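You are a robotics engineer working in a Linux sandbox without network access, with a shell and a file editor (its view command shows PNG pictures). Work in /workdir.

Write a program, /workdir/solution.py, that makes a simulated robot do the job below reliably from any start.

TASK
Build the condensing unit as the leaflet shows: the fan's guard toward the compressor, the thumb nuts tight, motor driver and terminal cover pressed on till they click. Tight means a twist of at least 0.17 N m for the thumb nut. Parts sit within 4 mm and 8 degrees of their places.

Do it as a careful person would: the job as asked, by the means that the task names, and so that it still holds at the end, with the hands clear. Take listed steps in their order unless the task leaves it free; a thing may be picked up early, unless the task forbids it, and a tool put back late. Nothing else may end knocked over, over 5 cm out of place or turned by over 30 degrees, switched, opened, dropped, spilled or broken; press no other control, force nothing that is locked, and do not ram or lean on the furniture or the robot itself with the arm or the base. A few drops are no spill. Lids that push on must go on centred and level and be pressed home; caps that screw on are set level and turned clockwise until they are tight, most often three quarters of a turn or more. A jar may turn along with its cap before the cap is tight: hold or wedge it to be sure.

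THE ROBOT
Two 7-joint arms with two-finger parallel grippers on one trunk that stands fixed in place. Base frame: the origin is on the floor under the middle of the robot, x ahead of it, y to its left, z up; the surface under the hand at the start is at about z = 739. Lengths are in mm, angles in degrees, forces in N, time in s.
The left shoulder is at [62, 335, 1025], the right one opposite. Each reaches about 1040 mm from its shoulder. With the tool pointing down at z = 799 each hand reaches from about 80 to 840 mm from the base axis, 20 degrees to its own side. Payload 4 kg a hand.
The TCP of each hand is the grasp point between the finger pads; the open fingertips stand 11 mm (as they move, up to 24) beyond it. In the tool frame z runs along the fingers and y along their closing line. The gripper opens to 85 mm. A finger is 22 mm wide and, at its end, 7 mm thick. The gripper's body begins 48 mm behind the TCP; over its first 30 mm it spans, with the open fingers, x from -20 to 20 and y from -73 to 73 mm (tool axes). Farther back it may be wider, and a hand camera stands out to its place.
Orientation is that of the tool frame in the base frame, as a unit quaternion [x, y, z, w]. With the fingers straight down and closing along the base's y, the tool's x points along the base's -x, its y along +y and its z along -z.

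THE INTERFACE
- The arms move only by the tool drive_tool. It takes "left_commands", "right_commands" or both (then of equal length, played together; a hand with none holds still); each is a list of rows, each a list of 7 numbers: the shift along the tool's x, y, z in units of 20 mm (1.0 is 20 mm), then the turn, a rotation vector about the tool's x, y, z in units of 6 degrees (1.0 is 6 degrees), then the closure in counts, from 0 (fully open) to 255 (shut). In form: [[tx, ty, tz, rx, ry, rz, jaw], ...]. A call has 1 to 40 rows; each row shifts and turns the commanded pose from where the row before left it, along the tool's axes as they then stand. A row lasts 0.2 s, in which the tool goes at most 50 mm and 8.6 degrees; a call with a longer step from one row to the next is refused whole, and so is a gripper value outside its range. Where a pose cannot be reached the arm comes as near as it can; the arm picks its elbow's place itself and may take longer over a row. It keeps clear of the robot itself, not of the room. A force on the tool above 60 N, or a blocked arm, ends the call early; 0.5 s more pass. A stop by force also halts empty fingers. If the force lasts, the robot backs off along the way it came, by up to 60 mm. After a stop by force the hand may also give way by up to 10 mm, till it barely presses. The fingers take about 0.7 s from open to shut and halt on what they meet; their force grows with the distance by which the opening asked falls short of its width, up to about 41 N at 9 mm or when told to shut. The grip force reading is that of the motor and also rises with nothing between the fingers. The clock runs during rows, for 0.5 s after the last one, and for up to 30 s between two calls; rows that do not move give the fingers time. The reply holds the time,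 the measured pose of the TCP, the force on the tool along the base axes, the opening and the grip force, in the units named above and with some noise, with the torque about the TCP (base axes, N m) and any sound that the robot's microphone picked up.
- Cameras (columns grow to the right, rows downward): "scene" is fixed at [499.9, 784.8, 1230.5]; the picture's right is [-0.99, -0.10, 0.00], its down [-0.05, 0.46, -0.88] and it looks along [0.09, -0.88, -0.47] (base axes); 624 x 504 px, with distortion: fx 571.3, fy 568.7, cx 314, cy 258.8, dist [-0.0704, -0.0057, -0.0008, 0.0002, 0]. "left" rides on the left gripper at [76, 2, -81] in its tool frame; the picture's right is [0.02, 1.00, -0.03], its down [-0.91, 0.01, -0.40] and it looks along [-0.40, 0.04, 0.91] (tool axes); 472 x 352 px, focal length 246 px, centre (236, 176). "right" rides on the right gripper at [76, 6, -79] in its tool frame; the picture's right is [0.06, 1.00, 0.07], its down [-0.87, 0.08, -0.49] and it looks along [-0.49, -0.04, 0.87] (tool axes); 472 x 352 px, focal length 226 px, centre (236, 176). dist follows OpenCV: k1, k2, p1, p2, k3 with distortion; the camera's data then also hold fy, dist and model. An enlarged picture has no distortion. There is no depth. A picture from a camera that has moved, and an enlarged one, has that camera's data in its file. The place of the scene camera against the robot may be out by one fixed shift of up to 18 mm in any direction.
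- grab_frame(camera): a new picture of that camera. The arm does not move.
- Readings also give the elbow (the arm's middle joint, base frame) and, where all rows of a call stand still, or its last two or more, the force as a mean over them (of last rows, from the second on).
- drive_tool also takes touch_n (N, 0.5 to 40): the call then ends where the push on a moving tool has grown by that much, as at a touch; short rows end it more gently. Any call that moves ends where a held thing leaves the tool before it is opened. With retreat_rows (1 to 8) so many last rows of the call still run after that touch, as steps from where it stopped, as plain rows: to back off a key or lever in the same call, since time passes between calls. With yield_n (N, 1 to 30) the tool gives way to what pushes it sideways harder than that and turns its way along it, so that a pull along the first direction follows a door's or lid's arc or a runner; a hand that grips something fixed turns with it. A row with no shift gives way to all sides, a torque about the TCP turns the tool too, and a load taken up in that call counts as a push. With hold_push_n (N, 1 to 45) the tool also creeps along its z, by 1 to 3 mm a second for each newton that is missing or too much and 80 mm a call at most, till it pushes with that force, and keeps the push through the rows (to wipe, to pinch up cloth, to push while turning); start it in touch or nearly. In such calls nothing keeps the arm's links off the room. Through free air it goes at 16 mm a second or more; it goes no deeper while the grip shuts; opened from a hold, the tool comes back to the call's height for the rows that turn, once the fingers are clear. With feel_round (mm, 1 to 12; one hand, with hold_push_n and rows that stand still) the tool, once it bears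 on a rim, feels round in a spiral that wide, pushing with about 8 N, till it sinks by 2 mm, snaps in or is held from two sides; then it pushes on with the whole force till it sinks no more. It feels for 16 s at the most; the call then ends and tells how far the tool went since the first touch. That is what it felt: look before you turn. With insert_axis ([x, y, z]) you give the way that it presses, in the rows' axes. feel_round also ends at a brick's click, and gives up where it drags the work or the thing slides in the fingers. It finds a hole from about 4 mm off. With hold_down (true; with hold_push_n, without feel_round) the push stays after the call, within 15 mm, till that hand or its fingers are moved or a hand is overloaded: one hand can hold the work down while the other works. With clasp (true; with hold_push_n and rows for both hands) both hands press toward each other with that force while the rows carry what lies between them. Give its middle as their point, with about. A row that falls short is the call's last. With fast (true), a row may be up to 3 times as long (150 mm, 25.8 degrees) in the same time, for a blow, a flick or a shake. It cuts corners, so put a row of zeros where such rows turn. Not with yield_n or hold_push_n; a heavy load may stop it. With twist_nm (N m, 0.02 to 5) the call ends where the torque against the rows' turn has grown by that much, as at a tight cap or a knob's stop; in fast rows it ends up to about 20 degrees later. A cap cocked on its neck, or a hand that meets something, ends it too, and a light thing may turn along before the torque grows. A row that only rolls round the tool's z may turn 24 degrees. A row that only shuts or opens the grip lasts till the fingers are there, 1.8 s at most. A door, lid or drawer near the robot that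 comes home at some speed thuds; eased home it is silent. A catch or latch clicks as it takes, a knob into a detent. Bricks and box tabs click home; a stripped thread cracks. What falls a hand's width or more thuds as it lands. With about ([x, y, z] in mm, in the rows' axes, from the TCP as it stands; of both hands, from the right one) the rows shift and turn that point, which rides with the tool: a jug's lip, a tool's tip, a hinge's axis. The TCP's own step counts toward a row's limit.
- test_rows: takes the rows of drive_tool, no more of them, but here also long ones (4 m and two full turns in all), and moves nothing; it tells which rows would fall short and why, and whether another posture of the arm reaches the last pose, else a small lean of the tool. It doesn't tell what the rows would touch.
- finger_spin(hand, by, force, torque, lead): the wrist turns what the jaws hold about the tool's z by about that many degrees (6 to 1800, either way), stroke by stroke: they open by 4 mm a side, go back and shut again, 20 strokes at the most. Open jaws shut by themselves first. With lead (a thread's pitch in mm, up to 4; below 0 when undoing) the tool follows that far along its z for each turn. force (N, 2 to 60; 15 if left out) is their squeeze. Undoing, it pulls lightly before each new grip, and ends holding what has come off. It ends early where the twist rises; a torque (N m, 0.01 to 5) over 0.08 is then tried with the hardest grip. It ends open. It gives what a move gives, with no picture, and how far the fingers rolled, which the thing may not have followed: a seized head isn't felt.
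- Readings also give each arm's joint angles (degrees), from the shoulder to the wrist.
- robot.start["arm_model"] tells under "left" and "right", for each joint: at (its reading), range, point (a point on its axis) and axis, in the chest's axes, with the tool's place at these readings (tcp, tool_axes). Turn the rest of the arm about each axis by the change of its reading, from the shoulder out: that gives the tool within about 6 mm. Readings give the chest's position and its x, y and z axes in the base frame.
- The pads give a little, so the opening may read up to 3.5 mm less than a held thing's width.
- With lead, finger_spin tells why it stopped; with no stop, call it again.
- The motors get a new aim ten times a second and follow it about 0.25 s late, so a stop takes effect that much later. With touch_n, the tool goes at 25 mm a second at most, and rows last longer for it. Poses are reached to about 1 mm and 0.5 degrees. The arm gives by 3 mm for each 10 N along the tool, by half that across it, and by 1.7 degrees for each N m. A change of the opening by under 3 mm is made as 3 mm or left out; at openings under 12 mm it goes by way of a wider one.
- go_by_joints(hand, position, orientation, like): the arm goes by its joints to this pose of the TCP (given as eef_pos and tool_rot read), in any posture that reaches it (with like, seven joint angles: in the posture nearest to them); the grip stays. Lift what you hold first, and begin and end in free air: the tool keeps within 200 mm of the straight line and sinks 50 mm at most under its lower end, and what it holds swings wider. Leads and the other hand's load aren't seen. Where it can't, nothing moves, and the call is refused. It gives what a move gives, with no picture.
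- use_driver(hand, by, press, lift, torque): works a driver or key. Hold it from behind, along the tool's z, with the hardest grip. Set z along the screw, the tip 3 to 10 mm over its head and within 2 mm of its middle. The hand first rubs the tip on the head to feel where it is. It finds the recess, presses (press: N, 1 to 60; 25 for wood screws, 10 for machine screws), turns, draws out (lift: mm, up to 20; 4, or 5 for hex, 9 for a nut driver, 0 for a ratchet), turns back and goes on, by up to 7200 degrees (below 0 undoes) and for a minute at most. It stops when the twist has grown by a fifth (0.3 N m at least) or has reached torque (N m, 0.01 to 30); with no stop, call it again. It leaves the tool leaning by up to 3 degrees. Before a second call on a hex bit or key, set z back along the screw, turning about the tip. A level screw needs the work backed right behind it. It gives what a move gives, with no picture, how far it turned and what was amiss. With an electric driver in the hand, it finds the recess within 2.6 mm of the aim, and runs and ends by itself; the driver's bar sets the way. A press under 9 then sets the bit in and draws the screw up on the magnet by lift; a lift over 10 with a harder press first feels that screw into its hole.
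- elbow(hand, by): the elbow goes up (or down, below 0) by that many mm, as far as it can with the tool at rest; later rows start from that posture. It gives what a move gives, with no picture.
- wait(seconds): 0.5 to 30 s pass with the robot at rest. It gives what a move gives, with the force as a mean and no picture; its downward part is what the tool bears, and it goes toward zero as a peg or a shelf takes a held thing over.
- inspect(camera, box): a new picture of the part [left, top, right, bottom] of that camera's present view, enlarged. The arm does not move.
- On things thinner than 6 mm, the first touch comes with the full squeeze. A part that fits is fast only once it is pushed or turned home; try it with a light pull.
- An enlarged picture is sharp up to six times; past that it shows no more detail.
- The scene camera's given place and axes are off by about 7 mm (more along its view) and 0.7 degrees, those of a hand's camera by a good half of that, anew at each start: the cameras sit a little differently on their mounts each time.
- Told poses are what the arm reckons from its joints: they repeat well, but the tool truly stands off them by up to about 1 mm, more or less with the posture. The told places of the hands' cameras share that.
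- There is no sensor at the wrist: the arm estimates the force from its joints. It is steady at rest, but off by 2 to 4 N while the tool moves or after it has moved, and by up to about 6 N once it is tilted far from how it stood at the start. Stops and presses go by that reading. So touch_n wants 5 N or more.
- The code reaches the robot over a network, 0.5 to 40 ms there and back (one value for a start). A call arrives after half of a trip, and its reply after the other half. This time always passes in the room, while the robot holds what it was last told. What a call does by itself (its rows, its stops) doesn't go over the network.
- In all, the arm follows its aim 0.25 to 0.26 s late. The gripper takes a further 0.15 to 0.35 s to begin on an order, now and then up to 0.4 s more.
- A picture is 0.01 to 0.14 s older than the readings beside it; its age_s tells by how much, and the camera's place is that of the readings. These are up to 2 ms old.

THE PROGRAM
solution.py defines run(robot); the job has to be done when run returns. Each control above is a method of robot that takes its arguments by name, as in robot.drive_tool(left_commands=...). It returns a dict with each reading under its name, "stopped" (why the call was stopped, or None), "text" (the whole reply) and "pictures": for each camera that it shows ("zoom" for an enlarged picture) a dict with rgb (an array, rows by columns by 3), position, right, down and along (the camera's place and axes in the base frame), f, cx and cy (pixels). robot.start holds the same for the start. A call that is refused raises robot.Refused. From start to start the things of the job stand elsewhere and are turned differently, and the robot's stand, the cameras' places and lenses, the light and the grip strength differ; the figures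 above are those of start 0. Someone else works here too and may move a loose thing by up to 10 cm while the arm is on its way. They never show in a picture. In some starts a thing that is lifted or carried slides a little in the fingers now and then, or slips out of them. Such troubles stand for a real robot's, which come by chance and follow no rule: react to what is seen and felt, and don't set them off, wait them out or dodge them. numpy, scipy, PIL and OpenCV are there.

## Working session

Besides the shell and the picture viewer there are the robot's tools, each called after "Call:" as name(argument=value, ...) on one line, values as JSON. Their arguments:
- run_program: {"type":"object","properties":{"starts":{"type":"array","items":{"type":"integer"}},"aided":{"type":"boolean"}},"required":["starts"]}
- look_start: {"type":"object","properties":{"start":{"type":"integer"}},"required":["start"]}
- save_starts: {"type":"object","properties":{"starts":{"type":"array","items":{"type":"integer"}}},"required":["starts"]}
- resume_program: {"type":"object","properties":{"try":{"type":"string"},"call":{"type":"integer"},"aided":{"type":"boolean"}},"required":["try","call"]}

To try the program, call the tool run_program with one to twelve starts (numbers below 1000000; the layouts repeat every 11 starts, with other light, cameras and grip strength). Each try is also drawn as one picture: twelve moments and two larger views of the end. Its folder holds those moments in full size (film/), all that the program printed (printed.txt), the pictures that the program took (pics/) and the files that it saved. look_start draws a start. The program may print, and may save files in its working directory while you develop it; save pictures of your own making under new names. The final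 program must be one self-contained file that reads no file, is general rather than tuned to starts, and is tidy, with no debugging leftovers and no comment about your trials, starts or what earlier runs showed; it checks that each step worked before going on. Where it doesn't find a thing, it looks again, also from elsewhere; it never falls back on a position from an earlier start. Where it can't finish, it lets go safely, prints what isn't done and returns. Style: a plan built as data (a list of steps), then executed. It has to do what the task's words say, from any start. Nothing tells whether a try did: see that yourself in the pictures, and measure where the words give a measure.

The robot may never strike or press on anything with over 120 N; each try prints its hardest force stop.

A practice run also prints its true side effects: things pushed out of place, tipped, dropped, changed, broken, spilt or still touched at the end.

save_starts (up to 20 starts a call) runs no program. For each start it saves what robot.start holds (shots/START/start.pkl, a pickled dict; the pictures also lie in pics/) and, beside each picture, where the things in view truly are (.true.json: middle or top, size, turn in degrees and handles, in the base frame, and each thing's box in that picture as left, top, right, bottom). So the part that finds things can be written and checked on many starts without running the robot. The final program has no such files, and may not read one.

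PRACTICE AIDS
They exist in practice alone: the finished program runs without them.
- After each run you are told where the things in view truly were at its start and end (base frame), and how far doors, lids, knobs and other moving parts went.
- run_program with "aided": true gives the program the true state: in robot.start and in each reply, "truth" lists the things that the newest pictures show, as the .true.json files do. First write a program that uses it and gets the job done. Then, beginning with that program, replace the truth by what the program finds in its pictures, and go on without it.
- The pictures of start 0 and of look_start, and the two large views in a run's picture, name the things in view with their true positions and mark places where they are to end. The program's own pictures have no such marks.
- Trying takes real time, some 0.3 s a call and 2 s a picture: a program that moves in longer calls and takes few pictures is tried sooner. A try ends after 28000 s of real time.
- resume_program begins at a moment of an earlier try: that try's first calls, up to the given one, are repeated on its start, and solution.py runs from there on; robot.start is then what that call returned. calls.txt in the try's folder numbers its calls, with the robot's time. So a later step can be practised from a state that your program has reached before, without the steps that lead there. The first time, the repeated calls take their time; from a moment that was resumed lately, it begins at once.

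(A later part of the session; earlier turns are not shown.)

```bash
cd /workdir && dev/build.sh final && cp solution.py dev/final_v2.py && awk 'length>120' solution.py | wc -l && cat src/10_geometry.py src/20_models.py
```

```text
2107 solution.py
0


# ---------------------------------------------------------------- geometry

def pose(at=(0, 0, 0), yaw=0.0, pitch=0.0, roll=0.0):
    """A 4 x 4 frame: turned about z, then about its y, then about its x."""
    angles = np.radians([yaw, pitch, roll])
    (cz, cy, cx), (sz, sy, sx) = np.cos(angles), np.sin(angles)
    return np.array([[cz * cy, cz * sy * sx - sz * cx, cz * sy * cx + sz * sx, at[0]],
                     [sz * cy, sz * sy * sx + cz * cx, sz * sy * cx - cz * sx, at[1]],
                     [-sy, cy * sx, cy * cx, at[2]],
                     [0, 0, 0, 1.0]])


def twist(vector):
    """The frame of a shift (mm) and a rotation vector (degrees)."""
    frame = pose(vector[:3])
    frame[:3, :3] = Rotation.from_rotvec(vector[3:6], degrees=True).as_matrix()
    return frame


def untwist(frame):
    return np.r_[frame[:3, 3], Rotation.from_matrix(frame[:3, :3]).as_rotvec(degrees=True)]


def inv(frame):
    return np.linalg.inv(frame)


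def carry(frame, points):
    return np.asarray(points, float) @ frame[:3, :3].T + frame[:3, 3]


def sized(frame, scale):
    return frame * [scale, scale, scale, 1]


def scale_of(frame):
    return norm(frame[:3, 0])


def rigid(frame):
    return sized(frame, 1 / scale_of(frame))


def raised(frame, by):
    return pose((0, 0, by)) @ frame


def turned(frame, yaw, about=(0, 0, 0)):
    """The frame, turned about the vertical through one of its points."""
    pivot = carry(frame, about)
    return pose(pivot, yaw) @ pose(-pivot) @ frame


def unit(vectors):
    return vectors / (np.linalg.norm(vectors, axis=-1, keepdims=True) + 1e-12)


def norm(vector):
    return float(np.linalg.norm(vector))


def heading(vector):
    return float(np.degrees(np.arctan2(vector[1], vector[0])))


def wrap(angle, period=360.0):
    return (angle + period / 2) % period - period / 2


def tilt_of(frame):
    return float(np.degrees(np.arccos(np.clip(frame[2, 2] / scale_of(frame), -1, 1))))


def lathe(profile, colours, frame=np.eye(4), sides=32):
    """A loft of circles; the profile lists (radius, height) from the bottom, round the outside, to the top."""
    a = np.linspace(0, 2 * np.pi, sides, endpoint=False)
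    return carry(frame, [np.c_[r * np.cos(a), r * np.sin(a), np.full(sides, z)] for r, z in profile]), colours


def oblong(profile, colours, frame=np.eye(4)):
    """A loft of rectangles; the profile lists (half length, half width, height)."""
    return carry(frame, [[(x, y, z), (-x, y, z), (-x, -y, z), (x, -y, z)] for x, y, z in profile]), colours


def block(x, y, bottom, top, colour, frame=np.eye(4)):
    return oblong([(0, 0, bottom), (x, y, bottom), (x, y, top), (0, 0, top)], colour, frame)


def bevelled(x, y, top, bevel, colour):
    def ring(a, b, cut, z):
        return [(sx * u, sy * v, z) for sx, sy in ((1, 1), (-1, 1), (-1, -1), (1, -1))
                for u, v in ((a, b - cut), (a - cut, b))[::sx * sy]]

    face = (x - bevel, y - bevel, 0.05)
    return np.array([ring(0, 0, 0, 0), ring(*face, 0), ring(x, y, bevel, bevel), ring(x, y, bevel, top - bevel),
                     ring(*face, top), ring(0, 0, 0, top)], float), colour


def prism(outline, bottom, top, colour, frame=np.eye(4)):
    outline = np.asarray(outline, float)
    middle = np.zeros_like(outline) + outline.mean(0)
    layers = [(middle, bottom), (outline, bottom), (outline, top), (middle, top)]
    return carry(frame, [np.c_[ring, np.full(len(ring), z)] for ring, z in layers]), colour


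def tube(path, radius, colour):
    """A round tube along a path of (x, z) points."""
    path = np.asarray(path, float)
    legs = unit(np.diff(path, axis=0))
    ways = np.r_[legs[:1], legs[:-1] + legs[1:], legs[-1:]]
    return np.array([lathe([(radius, 0)], colour, pose((x, 0, z), pitch=heading(way[::-1])), 20)[0][0]
                     for (x, z), way in zip(path, ways)]), colour


class Mesh:
    """Coloured four-sided faces and the edges between them, made from lofts."""

    def __init__(self, *lofts):
        quads, colours, edges, sides = [], [], [], []
        for rings, colour in lofts:
            bands, count = len(rings) - 1, rings.shape[1]
            names = colour.split()
            ahead = np.roll(rings, -1, 1)
            index = len(colours) + np.arange(bands * count).reshape(bands, count)
            quads.append(np.stack([rings[:-1], ahead[:-1], ahead[1:], rings[1:]], 2).reshape(-1, 4, 3))
            colours += [names[min(band, len(names) - 1)] for band in range(bands) for _ in range(count)]
            edges += [np.stack([rings[:-1], rings[1:]], 2), np.stack([rings[1:-1], ahead[1:-1]], 2)]
            sides += [np.stack([index, np.roll(index, 1, 1)], 2), np.stack([index[:-1], index[1:]], 2)]
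        self.quads = q = np.concatenate(quads)
        self.colours = np.array(colours)
        self.edges = np.concatenate([e.reshape(-1, 2, 3) for e in edges])
        self.sides = np.concatenate([s.reshape(-1, 2) for s in sides])
        spans = np.cross(q[:, 2] - q[:, 0], q[:, 3] - q[:, 1]) / 2
        self.normals, self.areas, self.centres = unit(spans), np.linalg.norm(spans, axis=1), q.mean(1)
        one, other = self.sides.T
        bent = (self.normals[one] * self.normals[other]).sum(1) < 0.8
        self.creased = bent | (self.colours[one] != self.colours[other])
        self.low, self.high = q.min((0, 1)), q.max((0, 1))
        self.corners = np.array(list(itertools.product(*zip(self.low, self.high))))
        self.middle = (self.low + self.high) / 2

    def facing(self, eye):
        return ((eye - self.centres) * self.normals).sum(1) > 0

    def scatter(self, count):
        """Points spread over the surface, and the faces that they lie on."""
        faces = np.searchsorted(np.cumsum(self.areas), (np.arange(count) + 0.5) / count * self.areas.sum())
        u, v = ((np.arange(count)[:, None] * step + 0.5) % 1 for step in (0.7548777, 0.5698403))
        a, b, c, d = self.quads[faces].transpose(1, 0, 2)
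        return (a + u * (b - a)) * (1 - v) + (d + u * (c - d)) * v, faces

    def hides(self, eye, points, margin=0.4):
        """Which points lie behind the surface as seen from the eye."""
        hidden = np.zeros(len(points), bool)
        rays = points - eye
        with np.errstate(divide="ignore", invalid="ignore"):
            spans = np.sort([(self.low - eye) / rays, (self.high - eye) / rays], axis=0)
        near = np.flatnonzero(np.maximum(spans[0].max(1), 0) < np.minimum(spans[1].min(1), 1))
        front = self.facing(eye)
        if len(near) and front.any():
            quads, normals, ways = self.quads[front] - eye, self.normals[front], unit(rays[near])
            walls = unit(np.cross(np.roll(quads, -1, 1), quads)).astype(np.float32)
            inside = np.ones((len(near), len(quads)), bool)
            for k in range(4):
                inside &= ways.astype(np.float32) @ walls[:, k].T >= -1e-7
            ray, face = np.nonzero(inside)
            depth = (quads[face, 0] * normals[face]).sum(1) / np.minimum((ways[ray] * normals[face]).sum(1), -1e-9)
            hidden[near[ray[depth < np.linalg.norm(rays[near[ray]], axis=1) - margin]]] = True
        return hidden

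    def outline(self, eye, spacing):
        """Evenly spaced places (edge, share of its length) on the creases and the silhouette."""
        one, other = self.facing(eye)[self.sides.T]
        edges = np.flatnonzero((one != other) | (self.creased & one))
        lengths = np.linalg.norm(np.diff(self.edges[edges], axis=1)[:, 0], axis=1)
        ends = np.cumsum(lengths)
        along = np.arange(spacing / 2, lengths.sum(), spacing)
        k = np.searchsorted(ends, along)
        return edges[k], 1 - (ends[k] - along) / lengths[k], (one != other)[edges[k]]


# ---------------------------------------------------------------- the parts and the hand

COMPRESSOR_SEAT = pose((78, 18, 28))
FEET = [pose(yaw=angle) @ pose((62, 0, 0)) for angle in (120, 0, 240)]
STUDS = [(COMPRESSOR_SEAT @ foot)[:2, 3] for foot in FEET]
SLOT = pose((-75, 20, 0))
RING = pose((-22, -68, 0))


def port(x, y, top, neck):
    return lathe([(5, top - 12 - neck), (5, top - 14), (7.6, top - 12), (7.6, top), (5.7, top), (4.5, top - 1.3),
                  (4.5, top - 10), (0, top - 10)], "copper", pose((x, y, 0)), 24)


def pan_mesh():
    def cup(bore, frame):
        return lathe([(bore + 3, 12), (bore + 3, 32), (bore + 1.3, 32), (bore, 29), (bore, 12), (bore - 1, 12)],
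                     "grey", frame)

    def walls(x, y, top, colour, frame):
        shape = [(4, 12), (3, 12), (3, top - 0.3), (1.5, top), (0, top - 3), (0, 12), (-1, 12)]
        return oblong([(x + out, y + out, z) for out, z in shape], colour, frame)

    studs = [lathe([(3.95, 12), (3.95, 41.4), (2.75, 43), (0, 43)], "grey", pose((x, y, 0)), 16) for x, y in STUDS]
    return Mesh(bevelled(160, 100, 12, 2.6, "white"), *studs,
                cup(11.7, pose((-109, 80, 0))), cup(11.7, pose((-109, -40, 0))), cup(20.8, RING),
                walls(13.3, 46.8, 30, "grey", SLOT), walls(35.5, 13.5, 20, "black", pose((112, -76, 0))),
                block(40, 8, 11, 12.1, "blue", pose((-100, -86, 0))))


def mount_mesh():
    return Mesh(lathe([(4.45, 0), (13.85, 0), (13.85, 5), (12.4, 8), (13.85, 11), (13.85, 16), (4.45, 16), (4.45, 0),
                       (5, 0)], "black"))


def nut_mesh():
    return Mesh(lathe([(4, 0), (6.9, 0), (7.9, 1), (7.9, 5), (10.6, 5), (11.8, 6.2), (11.8, 14.6), (10.6, 16), (4, 16),
                       (4, 0), (5, 0)], "yellow"))


def cover_mesh():
    return Mesh(lathe([(0, 10), (9.2, 10), (9.2, 1.3), (10.35, 0), (12.65, 0), (12.65, 16.8), (11.45, 18), (0, 18)],
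                      "yellow"))


def receiver_mesh():
    return Mesh(lathe([(0, 0), (20, 0), (20, 89), (16, 100), (5, 106)], "red"), port(0, 0, 130, 12))


def compressor_mesh():
    eyes = [lathe([(4.5, 0), (11.7, 0), (11.7, 4), (4.5, 4), (4.5, 0), (5, 0)], "black", foot, 24) for foot in FEET]
    legs = [prism([(-47, -19.1), (-5.5, -10.1), (-5.5, 10.1), (-47, 19.1)], 0, 4, "black", foot) for foot in FEET]
    return Mesh(*eyes, *legs, port(-16, 8, 114, 22),
                lathe([(0, 2), (27.9, 2), (27.9, 67), (28.4, 68.3), (28.4, 73), (25, 82), (0, 83)], "black"),
                lathe([(9, 80), (9, 91.2), (8, 92.2), (0, 92.2)], "yellow", pose((11, -6, 0))),
                lathe([(0, 18), (4, 18), (11.3, 24), (11.3, 66), (4, 72), (4, 82), (5, 82), (5, 87.3), (4, 88.3),
                       (0, 88.3)], "black black black black copper blue", pose((20, 34.6, 0)), 24))


def driver_mesh():
    fins = [block(0.85, 12, 37, 50, "grey", pose((x, 0, 0))) for x in np.linspace(-32, 32, 13)]
    return Mesh(bevelled(35, 13, 34, 2, "blue"), block(33, 12, 34, 37, "grey"),
                block(25, 13.1, 13.8, 27.2, "white"), *fins)


def condenser_mesh():
    headers = [lathe([(0, 0), (11, 0), (11, 116), (7.6, 116), (7.6, 130), (5.7, 130), (4.5, 128.7), (4.5, 120),
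                      (0, 120)], "grey grey grey copper", pose((0, y, 0)), 24) for y in (-60, 60)]
    return Mesh(*headers, block(8.9, 55, 24.5, 113.6, "grey"))


def pipe_mesh(span, radius, length, colour):
    bend = [(span / 2 - 16.4 * t * t, 34 - 16.4 * (1 - t) ** 2) for t in np.linspace(0, 1, 7)]
    half = [(span / 2, 0), *bend]
    return Mesh(tube([(-x, z) for x, z in half] + half[::-1], 3.95, "copper"),
                lathe([(3.95, -length - 7), (radius, -length), (radius, length), (3.95, length + 7)], colour,
                      pose((0, 0, 34), pitch=90), 24))


@dataclass
class Handle:
    """Where the fingers can take a part."""
    at: tuple
    width: float            # between the pads
    depth: float            # how far past its middle the fingertips go
    bearings: tuple = (0,)  # where the hand's camera may be, seen from the part
    leans: tuple = (0,)     # sideways leans of the hand that it allows
    squeeze: float = 12     # how far under the width the jaws are told to go
    lift: float = 25        # how far the hand rises till the part hangs free


@dataclass(eq=False)
class Kind:
    """A kind of thing."""
    name: str
    mesh: Mesh
    period: float               # the turn after which it looks the same, 0 if it is round
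    handles: tuple = ()
    rests: tuple = ((0, 0),)    # how it can rest on the bench, the best way first: tipped by how much, and which way
    pegs: tuple = ((0, 0, 0),)  # the points that have to meet the seat
    flip: float = 360           # the roll after which it looks the same
    weight: float = 0           # N, where it matters
    slender: bool = False       # it can roll between the pads, and its ends need a closer look

    def __post_init__(self):
        self.points = self.mesh.scatter(int(min(self.mesh.areas.sum() / 14, 7000)))[0]
        rolls, yaws = np.arange(0, 360, self.flip), np.arange(0, 360, self.period or 15)
        self.turns = np.array([pose(self.mesh.middle * UP, yaw, roll=roll) @ pose(-self.mesh.middle * UP)
                               for roll in rolls for yaw in yaws])

    def bottom(self, frame):
        return carry(frame, self.mesh.quads)[..., 2].min()

    def stance(self, scale, tip=0, way=0):
        """Its frame when it rests on the origin, tipped like that."""
        frame = sized(pose(pitch=tip) @ pose(yaw=-way), scale) @ pose(-self.mesh.middle * UP)
        return raised(frame, -self.bottom(frame))

    def period_in(self, frame):
        """The turn about the vertical after which it looks the same."""
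        return self.period if abs(tilt_of(frame) - 90) > 85 else 360


UPRIGHT, ON_SIDE, UPSIDE_DOWN = (0, 0), (90, 0), (180, 0)
EIGHTHS = 0, -22.5, 22.5, -45, 45

PAN = Kind("base pan", pan_mesh(), 360)
BOARD = Kind("parts board", Mesh(block(90, 120, 0, 15, "wood")), 180)
MOUNT = Kind("mount", mount_mesh(), 0,
             handles=(Handle((0, 0, 11), 27, 8, squeeze=5), Handle((0, 0, 8), 16, 4, leans=(90,), squeeze=5)),
             rests=(UPRIGHT, ON_SIDE), flip=180)
NUT = Kind("thumb nut", nut_mesh(), 0,
           handles=(Handle((0, 0, 12), 24.5, 8), Handle((0, 0, 4), 24.5, 9.5), Handle((0, 0, 8), 16, 5, leans=(90,))),
           rests=(UPRIGHT, ON_SIDE, UPSIDE_DOWN, (45, 0)))
COVER = Kind("terminal cover", cover_mesh(), 0,
             handles=(Handle((0, 0, 13), 25.3, 7), Handle((0, 0, 5), 25.3, 10), Handle((0, 0, 9), 18, 4, leans=(90,))),
             rests=(UPRIGHT, ON_SIDE, UPSIDE_DOWN))
COMPRESSOR = Kind("compressor", compressor_mesh(), 360,
                  handles=(Handle((0, 0, 66), 56, 14, (*range(15, 106, 15), *range(195, 286, 15))),),
                  rests=(UPRIGHT, (102, 180), (102, 300), (92, 45), (92, 75)),
                  pegs=tuple(foot[:3, 3] for foot in FEET), weight=7)
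DRIVER = Kind("motor driver", driver_mesh(), 180,
              handles=(Handle((0, 0, 30), 26, 14), Handle((0, 0, 22), 70, 9, (90,))),
              rests=(UPRIGHT, ON_SIDE, (90, 90), UPSIDE_DOWN), pegs=((-35, 0, 0), (35, 0, 0)))
FAN = Kind("fan", Mesh(block(12.5, 46, 0, 92, "black")), 360,
           handles=(Handle((0, 0, 78), 25, 18, (90, 270)),),
           rests=(UPRIGHT, ON_SIDE), pegs=((0, -46, 0), (0, 46, 0)), flip=90)
RECEIVER = Kind("receiver", receiver_mesh(), 0, handles=(Handle((0, 0, 84), 40, 12),), rests=(UPRIGHT, ON_SIDE))
CONDENSER = Kind("condenser", condenser_mesh(), 180,
                 handles=(Handle((0, 0, 107), 18, 12, (90,)),
                          Handle((0, 60, 129.5), 15.2, 6.5, (0, 180), squeeze=4, lift=130)),
                 rests=(UPRIGHT, ON_SIDE), pegs=((0, -60, 0), (0, 60, 0)))
LIQUID_PIPE = Kind("liquid pipe", pipe_mesh(91.4, 10.9, 20, "black"), 180,
                   handles=(Handle((0, 0, 34), 21, 14, leans=EIGHTHS), Handle((45.7, 0, 11), 7.5, 6, (90, 270))),
                   rests=((90, 90),), pegs=((-45.7, 0, 0), (45.7, 0, 0)), slender=True)
DISCHARGE_PIPE = Kind("discharge pipe", pipe_mesh(179.3, 8.9, 28, "copper"), 180,
                      handles=(Handle((0, 0, 34), 17.5, 14, leans=EIGHTHS), Handle((89.65, 0, 11), 7.5, 6, (90, 270))),
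                      rests=((90, 90),), pegs=((-89.65, 0, 0), (89.65, 0, 0)), slender=True)

WIDE = 85.0


def fingertip(gap):
    """How far the fingertips stand beyond the TCP; they swing on links."""
    return np.sqrt(57.5 ** 2 - (gap / 2 - 5.5) ** 2) - 32.8


def pads_mesh(gap):
    tip, arc = fingertip(gap), np.radians(np.linspace(0, 90, 5))
    half = [(11, tip - 37.5), *zip(6.1 + 4.9 * np.cos(arc), tip - 4.9 + 4.9 * np.sin(arc))]
    outline = half + [(-x, z) for x, z in half[::-1]]
    rings = [np.array([(x, -gap / 2 - y, z) for x, z in outline]) for y in (0.1, 2.05, 6.7)]
    rings = [0 * rings[0] + rings[0].mean(0), *rings, 0 * rings[-1] + rings[-1].mean(0)]
    return Mesh(*[(carry(pose(yaw=yaw), rings), "black black grey") for yaw in (0, 180)])


@lru_cache(maxsize=None)
def fingers_mesh(gap, pads=True):
    """What the fingers hide from the hand's camera."""
    tip, y, lofts = fingertip(gap), gap / 2, []
    for side in (pose(), pose(yaw=180)):
        links = [(y + 1, tip - 40), (5, -85), (75, -90), (y + 33, tip - 46), (y + 10, tip - 37)]
        lofts += [block(8, 4, tip - 45, tip - 5, "black", side @ pose((0, y + 10.6, 0))),
                  prism(links, -16, 16, "black", side @ pose(yaw=90, roll=90))]
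        if pads:
            lofts.append(block(12, 4.2, tip - 38, tip + 0.8, "black", side @ pose((0, y + 3.4, 0))))
    return Mesh(*lofts)


def hand_boxes(gap):
    """Boxes round the half of the hand with y above 0, as their low and high corners."""
    tip, y = fingertip(gap), gap / 2
    return np.array([[(-11, y, tip - 38), (11, y + 7, tip + 1)],
                     [(-7, y + 7, tip - 38), (7, y + 14, tip - 5)],
                     [(-14, y + 1, tip - 50), (14, y + 16, tip - 37)],
                     [(-15, y, tip - 60), (15, y + 33, tip - 43)],
                     [(-18, y / 2 + 4, -60), (18, y / 2 + 50, tip - 60)],
                     [(-20, 0, -95), (20, 30, -48)],
                     [(-16, 0, -95), (16, y / 4 + 63, -58)],
                     [(-52, 0, -122), (0, 16, -84)],
                     [(30, 0, -128), (106, 21, -76)],
                     [(0, 0, -170), (74, 48, -140)],
                     [(-42, 0, -330), (42, 42, -95)]]).transpose(1, 0, 2)


@lru_cache(maxsize=None)
def hand_points(gap, spacing=40):
    """Points all over the hand."""
    grids = [[np.linspace(low, high, int((high - low) / spacing) + 2) for low, high in box]
             for box in hand_boxes(gap).transpose(1, 2, 0)[1:]]
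    return np.r_[np.unique(pads_mesh(gap).quads.reshape(-1, 3), axis=0),
                 [(x, side * y, z) for grid in grids for x, y, z, side in itertools.product(*grid, (1, -1))]]


def hand_clearance(tool, gap, points):
    """The least distance from the hand to any of the points, up to 40 mm."""
    local = carry(inv(tool), points)
    local[:, 1] = np.abs(local[:, 1])
    local = local[(local[:, 2] < 65) & (local[:, 1] < 115) & (np.abs(local[:, 0] - 25) < 120), None]
    low, high = hand_boxes(gap)
    outside = np.maximum(np.maximum(low - local, local - high), 0)
    return float(np.sqrt((outside ** 2).sum(2).min(initial=1600)))
```

```bash
cd /workdir && cat src/40_arm.py src/50_bench.py
```

```text
# ---------------------------------------------------------------- an arm

EASY_MOMENT = 33.8      # N m that a shoulder lifts briskly, the arm's own weight included


def pointing(at, bearing, tilt=0.0, lean=0.0):
    """The tool pointing down with its camera toward the bearing; tilt swings the fingers that way too."""
    return pose(at, bearing, roll=lean) @ pose(pitch=-tilt, roll=180)


def backed(tool, by):
    return tool @ pose((0, 0, -by))


def apart(tool, other):
    """How far two tool frames are apart; a degree counts as 4 mm."""
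    return norm(untwist(inv(tool) @ other) * (1, 1, 1, 4, 4, 4))


class Arm:
    """One arm with its gripper and its camera."""

    def __init__(self, robot, name):
        self.robot, self.name = robot, name
        self.side = 1 if name == "left" else -1
        model = robot.start["arm_model"][name]
        joints = np.array([*model["point"], model["tcp"]])
        self.shoulder = np.r_[joints[0, :2], joints[1, 2]] + robot.start["chest position"]
        self.upper, self.fore, self.hand = (norm(joints[k + 2] - joints[k]) for k in (1, 3, 5))
        self.home = pointing(self.shoulder + (330, 130 * self.side, 0), 20 * self.side)
        self.opening = WIDE
        self.load, self.hold = None, np.eye(4)
        self.clicked = False
        self.note(robot.start)
        picture = self.robot.grab_frame(camera=name)["pictures"][name]
        self.lens = View(picture)
        self.mount = inv(self.tool) @ self.lens.frame
        self.correction = np.eye(4)
        self.views = []

    def note(self, reply):
        self.reply = reply
        self.tool = pose(reply[self.name + "_eef_pos"])
        self.tool[:3, :3] = Rotation.from_quat(reply[self.name + "_tool_rot"]).as_matrix()
        self.gap = reply[self.name + "_finger_gap"]
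        self.force = np.array(reply[self.name + "_ft_force"])
        self.torque = np.array(reply[self.name + "_wrist_torque"])
        self.clicked |= bool(re.search("heard.*(snap|click)", reply["text"]))
        if self.load:
            self.load.frame = self.tool @ self.hold
        return reply

    @property
    def grips(self):
        return self.reply[self.name + "_finger_force"] > 4 and self.gap > self.opening + 1

    @property
    def wound(self):
        """Whether the joints have strayed far from the posture with the elbow up."""
        return np.abs(self.reply[self.name + "_joint angles"] - self.posture(self.tool)).max() > 35

    @property
    def at_home(self):
        return apart(self.tool, self.home) < 30 and not self.wound

    def take(self, thing):
        """From now on the thing rides with the tool."""
        self.load, self.hold = thing, inv(self.tool) @ thing.frame

    def vantage(self, place, height=300.0, lean=0.0):
        """A tool frame from which the camera looks down on a place, past the fingers; with a lean, from one side."""
        way = (place - self.shoulder) * (1, 1, 0)
        out = np.clip(norm(way) - 0.4 * height, 450, 800)
        return pose(place, heading(way), roll=lean) @ pointing((out - norm(way), 0, height), 0, 38)

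    def wrist(self, tools):
        return tools[..., :3, 3] - self.hand * tools[..., :3, 2] - self.shoulder

    def posture(self, tools):
        """The joint angles that give these tool frames with the elbow up."""
        tools = np.reshape(tools, (-1, 4, 4))
        wrist = self.wrist(tools)
        span = np.linalg.norm(wrist, axis=1)
        bend = np.arccos(np.clip((span ** 2 - self.upper ** 2 - self.fore ** 2) / (2 * self.upper * self.fore), -1, 1))
        turn = np.arctan2(wrist[:, 1], wrist[:, 0])
        dip = np.arccos(wrist[:, 2] / span) - np.arctan2(np.sin(bend), self.upper / self.fore + np.cos(bend))
        m = Rotation.from_euler("ZY", np.c_[turn, dip + bend]).inv().as_matrix() @ tools[:, :3, :3]
        angles = np.c_[-turn, dip, 0 * dip, bend, np.arctan2(m[:, 1, 2], m[:, 0, 2]),
                       np.arccos(np.clip(m[:, 2, 2], -1, 1)), np.arctan2(-m[:, 2, 1], m[:, 2, 0])]
        return np.degrees(angles) * self.side ** np.arange(1, 8)

    def strain(self, tools, weight=0.0):
        """How awkward each tool frame is with a load of that weight (N): 0 if easy, infinite if out of reach."""
        tools = np.reshape(tools, (-1, 4, 4))
        _, dip, _, bend, swivel, wrist, roll = np.abs(self.posture(tools)).T
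        out = np.linalg.norm(tools[:, :2, 3] - self.shoulder[:2], axis=1) / 1000
        moment = 16.4 * np.sin(np.radians(dip)) + 6.1 * np.sin(np.radians(dip + bend)) + (11.9 + weight) * out
        strain = np.maximum([(36 - bend) / 6, (25 - wrist) / 6, 3 * (moment - EASY_MOMENT)], 0).sum(0)
        able = (bend > 18) & (bend < 140) & (wrist > 10) & (wrist < 114) & (roll < 160) & (swivel < 120)
        return np.where(able, strain + (roll / 110) ** 2, np.inf)

    def within_reach(self, tool):
        """The tool frame, drawn toward the shoulder as far as the elbow and the wrist need it."""
        tools = np.tile(tool, (200, 1, 1))
        tools[:, :3, 3] -= np.outer(2 * np.arange(200), unit(self.wrist(tool) * (1, 1, 0)))
        bend, wrist = self.posture(tools)[:, [3, 5]].T
        return tools[np.argmax((bend > 18) & (wrist < 114))]

    def swing(self, start, goal):
        """Tool frames from start to goal, in which the wrist stays within its range.

        The load, or else the wrist, goes straight. The hand rights itself on the way if that suits the arm better.
        """
        def way(righting):
            angle = abs(last - first) + norm(tilts[1] - tilts[0]) + righting * norm(tilts[0] + tilts[1]) / 4
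            tools = []
            for t in np.linspace(0, 1, int(norm(ends[1] - ends[0]) / 25 + angle / 8) + 2):
                tilt = (tilts[0] + t * (tilts[1] - tilts[0])) * max(1 - righting * t * (1 - t), 0)
                tool = pointing((0, 0, 0), first + t * (last - first)) @ twist(tilt)
                tool[:3, 3] = (start + t * (goal - start))[:3, 3]
                if not self.load:
                    tool[:2, 3] = (self.shoulder + ends[0] + t * (ends[1] - ends[0]) + self.hand * tool[:3, 2])[:2]
                tools.append(tool)
            drawn = np.array([self.within_reach(tool) for tool in tools])
            excess = np.abs(self.posture(drawn)[:, [4, 6]]) - (125, 165)
            return 5 * righting + np.abs(drawn - tools).max() + 10 * excess.max(initial=0), np.array(tools)

        def bearing(tool):
            """Where the camera is, counted on past a half turn if the wrist is rolled that far."""
            guess = heading(self.wrist(tool)) - self.side * self.posture(tool)[0, [4, 6]].sum()
            return guess + wrap(heading(tool[:3, 0]) - guess)

        ends, first, last = [self.wrist(start), self.wrist(goal)], bearing(start), bearing(goal)
        tilts = [untwist(inv(pointing(tool[:3, 3], bearing(tool))) @ tool) for tool in (start, goal)]
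        return min(map(way, (0, 4, 8)), key=itemgetter(0))[1]

    def row(self, step=np.zeros(6)):
        return [float(x) for x in (*step[:3] / 20, *step[3:] / 6, np.clip(3 * (WIDE - self.opening), 0, 255))]

    def drive(self, rows, **options):
        """Plays the rows; tells whether they ran through, without a stop and without falling short."""
        for first in range(0, len(rows), 40):
            self.note(self.robot.drive_tool(**{self.name + "_commands": rows[first:first + 40]}, **options))
            if self.reply["stopped"] or "out of reach" in self.reply["text"]:
                return False
        return True

    def move(self, *tools, pace=40.0, rest=0, **options):
        """Goes through the tool frames at `pace` mm a row; tells whether it got there, or nearly, without a stop."""
        rows, here = [], self.tool
        for tool in tools:
            whole, start = untwist(inv(here) @ tool), here
            count = int(max(norm(whole[:3]) / pace, norm(whole[3:]) / min(8.3, pace))) + 1
            for k in range(count):
                there = start @ twist(whole * (k + 1) / count)
                rows.append(self.row(untwist(inv(here) @ there)))
                here = there
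        if self.drive(rows + [self.row()] * rest, **options):
            return True
        if not self.reply["stopped"]: dev("short", untwist(inv(here) @ self.tool))  # DEV
        return not self.reply["stopped"] and apart(self.tool, here) < 30

    def rest(self, rows=2):
        self.drive([self.row()] * rows)

    def set_opening(self, opening):
        self.opening = float(np.clip(opening, 0, WIDE))
        self.rest(2)

    def unwind(self):
        """Goes home by the joints, which leaves the elbow up and the wrist in the middle of its range."""
        self.note(self.robot.go_by_joints(
            hand=self.name, position=self.home[:3, 3].tolist(), like=self.posture(self.home)[0].tolist(),
            orientation=Rotation.from_matrix(self.home[:3, :3]).as_quat().tolist()))

    def look(self, points=None, margin=8.0):
        """A view enlarged round the points, or the camera's whole view."""
        self.lens.frame = self.tool @ self.mount @ self.correction
        size = self.lens.size
        middle = half = size / 2
        if points is not None:
            pixels = self.lens.project(points)
            border = margin * self.lens.f / self.lens.depth(points).mean()
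            low, high = np.clip([pixels.min(0) - border, pixels.max(0) + border], 0, size)
            half = half * max(((high - low) / size).max(), 1 / 6)
            middle = np.clip((low + high) / 2, half, size - half)
        box = np.rint([*middle - half, *middle + half]).astype(int).tolist()
        picture = self.robot.inspect(camera=self.name, box=box)["pictures"]["zoom"]
        View.last = round(self.gap)  # DEV
        return View(picture, self.correction, [(fingers_mesh(round(self.gap)), self.tool)])

    def clear_view(self, tool, place):
        """The tool frame, shifted on its level till the camera sees a place past the fingers and their load."""
        def cost(shifted):
            return norm(shifted - tool) + 1.5 * norm((shifted @ self.mount)[:2, 3] - place[:2])

        ring = lathe([(6, 0), (16, 0)], "", pose(place), 8)[0].reshape(-1, 3)
        solids = [(fingers_mesh(round(self.gap)), np.eye(4)), (self.load.kind.mesh, self.hold)]
        tools = sorted((pose((x, y, 0)) @ tool for x, y in itertools.product(range(-160, 161, 20), repeat=2)), key=cost)
        self.lens.frame = self.mount
        return next((shifted for shifted, strain in zip(tools, self.strain(tools))
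                     if np.isfinite(strain) and self.lens.shows(carry(inv(shifted), ring), solids).all()), tool)

    def look_at_pads(self):
        """Views of the two finger pads, in the tool's frame."""
        corners = np.array(list(itertools.product((-11, 11), (self.gap / 2, self.gap / 2 + 7), (-27, 12))))
        views = [self.look(carry(self.tool, corners * (1, side, 1)), 10) for side in (-1, 1)]
        for view in views:
            view.frame = inv(self.tool) @ view.frame
            view.covers = [(fingers_mesh(round(self.gap), pads=False), np.eye(4))]
        return views

    def correct(self, change):
        """Moves the camera on the hand, in the views that are kept too."""
        self.correction = self.correction @ change
        for view in self.views:
            view.frame = view.frame @ change

    def calibrate(self, views):
        """Finds how the camera really sits on the hand, from where it sees the finger pads."""
        pads, camera = pads_mesh(self.gap), self.mount
        best = 0.6, np.eye(4)
        for shift in itertools.product((0, -5, 5), repeat=3):
            seen = camera @ pose(shift) @ inv(camera)
            seen = fit(pads, seen, views, [], (6, 6, 6, 0.3, 0.3, 0.3, 0), (4, 3, 2, 1.5, 1), camera)
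            seen = fit(pads, seen, views, [], (3, 3, 3, 2, 2, 2, 0), (1, 0.5, 0.3, 0.2, 0.1), camera)
            best = max(best, (support(pads, seen, views, []), seen), key=itemgetter(0))
            if best[0] > 0.88:
                break
        self.correct(inv(camera) @ inv(best[1]) @ camera)
        dev("calibration", self.name, best[0], untwist(self.correction))  # DEV
        snap("pads", views[:2], [(pads, best[1])])  # DEV


# ---------------------------------------------------------------- what stands on the bench

PROOF = 0.55    # the share of a thing's edges that has to show
# How far a thing may have sunk and swung in the fingers, the likeliest first, and how long that is looked into.
SLIDES = ((0, 1.5, 3, 4.5), [0], 6), (range(0, 25, 2), (0, -5, 5), 15), ((0, 4), range(-90, 90, 4), 30)


@dataclass(eq=False)
class Thing:
    kind: Kind
    frame: np.ndarray       # with the scale
    seat: object = None     # where it sits in the unit
    fast: bool = False      # clicked home or screwed tight
    fallen: bool = False    # it left the fingers unseen

    @property
    def at(self):
        return self.frame[:3, 3]

    @property
    def middle(self):
        return carry(self.frame, self.kind.mesh.middle)

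    @property
    def points(self):
        return carry(self.frame, self.kind.points)

    @property
    def corners(self):
        return carry(self.frame, self.kind.mesh.corners)


class Bench:
    """Where everything is, and how the arms get about among it."""

    def __init__(self, robot):
        self.arms = [Arm(robot, name) for name in ("left", "right")]
        self.level, self.scale = 739.0, None
        self.things = []
        self.ground = []                    # places where things have stood
        self.clues = defaultdict(list)      # for each kind of part: a place, a radius, and the odds that one is there

    def add(self, kind, frame):
        self.things.append(Thing(kind, frame))
        self.ground.append(self.things[-1].middle[:2])
        return self.things[-1]

    def all(self, kind):
        return [thing for thing in self.things if thing.kind is kind]

    def first(self, kind):
        if not self.all(kind):
            raise Trouble(f"the {kind.name} was not found")
        return self.all(kind)[0]

    def solids(self, *but):
        return [(thing.kind.mesh, thing.frame) for thing in self.things if thing not in but]

    def obstacles(self, *but):
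        return np.concatenate([[(0, 0, self.level)]] + [thing.points for thing in self.things if thing not in but])

    def free_spots(self, thing, stance):
        """Places on the bench with room for a thing in that stance and for the fingers, the handiest first."""
        pan = self.first(PAN)
        hull = cv2.convexHull(np.array([*self.ground, *pan.corners[:, :2] * 0.8 + pan.at[:2] * 0.2], np.float32))
        spots = np.array([(x, y, self.level) for x in range(300, 1000, 20) for y in range(-1000, 1000, 20)
                          if cv2.pointPolygonTest(hull, (x, y), True) > 15])
        radius = np.linalg.norm(carry(stance, thing.kind.points)[:, :2], axis=1).max()
        room = cKDTree(self.obstacles(thing)[:, :2]).query(spots[:, :2])[0] - radius
        near, onward, *out = (np.linalg.norm((spots - place)[:, :2], axis=1)
                              for place in (thing.middle, pan.at, *[arm.shoulder for arm in self.arms]))
        costs = near + onward / 2 + 3 * np.maximum(np.min(out, 0) - 600, 0) + 5 * np.maximum(60 - room, 0)
        chosen = []
        for k in np.argsort(costs):
            if room[k] > 25 and all(norm(spots[k] - spot) > 50 for spot in chosen):
                chosen.append(spots[k])
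        return chosen

    def shift(self, thing, frame):
        """Notes a thing's new frame; the pan takes along what is built on it."""
        change = frame @ inv(thing.frame)
        for other in self.things:
            if other is thing or (other.seat and thing.kind is PAN):
                other.frame = change @ other.frame

    def skyline(self, arm):
        """A function that tells how high a tool frame has to be for the hand and its load to clear everything."""
        def cells(points):
            return tuple(np.clip(points[:, :2] // 10 + 150, 0, 299).astype(int).T)

        def height(tool):
            placed = carry(tool, body)
            return tool[2, 3] + (tops[cells(placed)] - placed[:, 2]).max() + (20 if arm.load else 45)

        obstacles, tops = self.obstacles(arm.load), np.full((300, 300), self.level)
        np.maximum.at(tops, cells(obstacles), obstacles[:, 2])
        tops = cv2.dilate(tops, cv2.getStructuringElement(cv2.MORPH_ELLIPSE, (7, 7)))
        body = hand_points(round(max(arm.gap, arm.opening)))
        if arm.load:
            body = np.r_[body, carry(arm.hold, arm.load.kind.points)]
        return height

    def route(self, arm, goal):
        """Tool frames up, and then across and down to the goal. A load is carried no higher than it has to be."""
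        def at(tool, z):
            return arm.within_reach(raised(tool, z - tool[2, 3]))

        height, ends = self.skyline(arm), (arm.tool, goal)
        across = arm.swing(*ends)
        needs = np.array([max(tool[2, 3], height(tool), height(at(tool, height(tool)))) for tool in across])
        steps = np.abs(np.subtract.outer(*[np.arange(len(across))] * 2))
        heights = (needs - (25 if arm.load else 6) * np.maximum(steps - 1, 0)).max(1)
        up, down = ([at(tool, z) for z in np.linspace(tool[2, 3], top, 4)] for tool, top in zip(ends, heights[[0, -1]]))
        return up[1:], [*map(at, across[1:], heights[1:]), *down[2::-1]]

    def travel(self, arm, goal):
        for other in self.arms:
            if other is not arm and not other.load:
                self.park(other)
        self.follow(arm, goal)

    def park(self, arm):
        """Brings an arm home. If its joints have strayed, they are set right high over the bench."""
        if not arm.at_home:
            with suppress(Trouble):
                self.follow(arm, arm.home)
        if not arm.at_home and arm.move(raised(arm.tool, max(self.level + 240 - arm.tool[2, 3], 0))):
            arm.unwind()

    def follow(self, arm, goal):
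        """Takes the route to the goal, and a new one from wherever the arm falls short of it."""
        for _ in range(3):
            up, onward = self.route(arm, goal)
            legs = [up, onward] if arm.load and arm.load.kind.weight else [up + onward]
            if all(arm.move(*tools, pace=30 if arm.load else 45, rest=2) for tools in legs):
                return
            if arm.reply["stopped"]:
                break
        raise Trouble(f"the {arm.name} arm was stopped on its way")

    def nearer_arm(self, place):
        return min(self.arms, key=lambda arm: norm(arm.shoulder - place))

    def overlook(self, place, height=300.0, slack=130.0, lean=0.0):
        """Brings the nearer arm's camera over a place, unless it is there already; gives that arm."""
        arm = self.nearer_arm(place)
        goal, arm.opening = arm.within_reach(arm.vantage(np.r_[place[:2], self.level], height, lean)), WIDE
        if apart(arm.tool, goal) > slack:
            self.travel(arm, goal)
        return arm

    def sight(self, arm, thing, radius=7.0, turn=2.0):
        """Measures a resting thing near where it was; tells whether it is there."""
        views, others = [arm.look(thing.corners, radius + 2)], self.solids(thing)
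        share, frame = locate(thing.kind, [thing.frame], views, others, radius, turn)
        dev("sight", thing.kind.name, frame[:3, 3], heading(frame[:, 0]), "moved", untwist(inv(rigid(thing.frame)) @ rigid(frame)), "support", share)  # DEV
        snap(thing.kind.name, views, [(thing.kind.mesh, frame)], others, thing.frame)  # DEV
        if share > PROOF:
            self.shift(thing, frame)
        return share > PROOF

    def sight_load(self, arm):
        """Measures how a thing lies in the fingers, in which it may have slid; tells whether it is there."""
        thing = arm.load
        mesh, others = thing.kind.mesh, self.solids(thing)
        views, roll, slack = [arm.look(thing.corners, 5)], 0.5, (3, 0, 2, 0, 3, 0)
        if thing.kind.slender:
            peg = max(thing.kind.pegs, key=lambda peg: carry(arm.hold, peg)[0])
            views.append(arm.look(carry(thing.frame, [peg, peg + mesh.high * UP]), 15))
            roll, slack = 2, (3, 0.4, 2, 4, 3, 2)
        pivot = arm.tool @ pose((0, 0, fingertip(arm.gap) - 8))
        frame = fit(mesh, thing.frame, views, others, (2, 0.5, 0.15, roll, 1.5, 1.5, 0), pivot=pivot)
        share = support(mesh, frame, views, others)
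        for drops, swings, rounds in SLIDES:
            slides = [raised(pivot @ pose(pitch=swing) @ inv(pivot) @ thing.frame, -drop)
                      for drop in drops for swing in swings]
            slid = roam(mesh, slides, views, others, slack, rounds, pivot)
            dev("in hand", thing.kind.name, untwist(inv(pivot) @ frame @ inv(thing.frame) @ pivot), "support", share, "slid" if slid[0] > share + 0.06 else "", untwist(inv(pivot) @ slid[1] @ inv(thing.frame) @ pivot), slid[0])  # DEV
            if slid[0] > share + 0.06:
                share, frame = slid
            if share > 0.75:
                break
        snap("held " + thing.kind.name, views, [(mesh, frame)], others, thing.frame)  # DEV
        if share > PROOF:
            thing.frame = frame
            arm.take(thing)
        return share > PROOF
```

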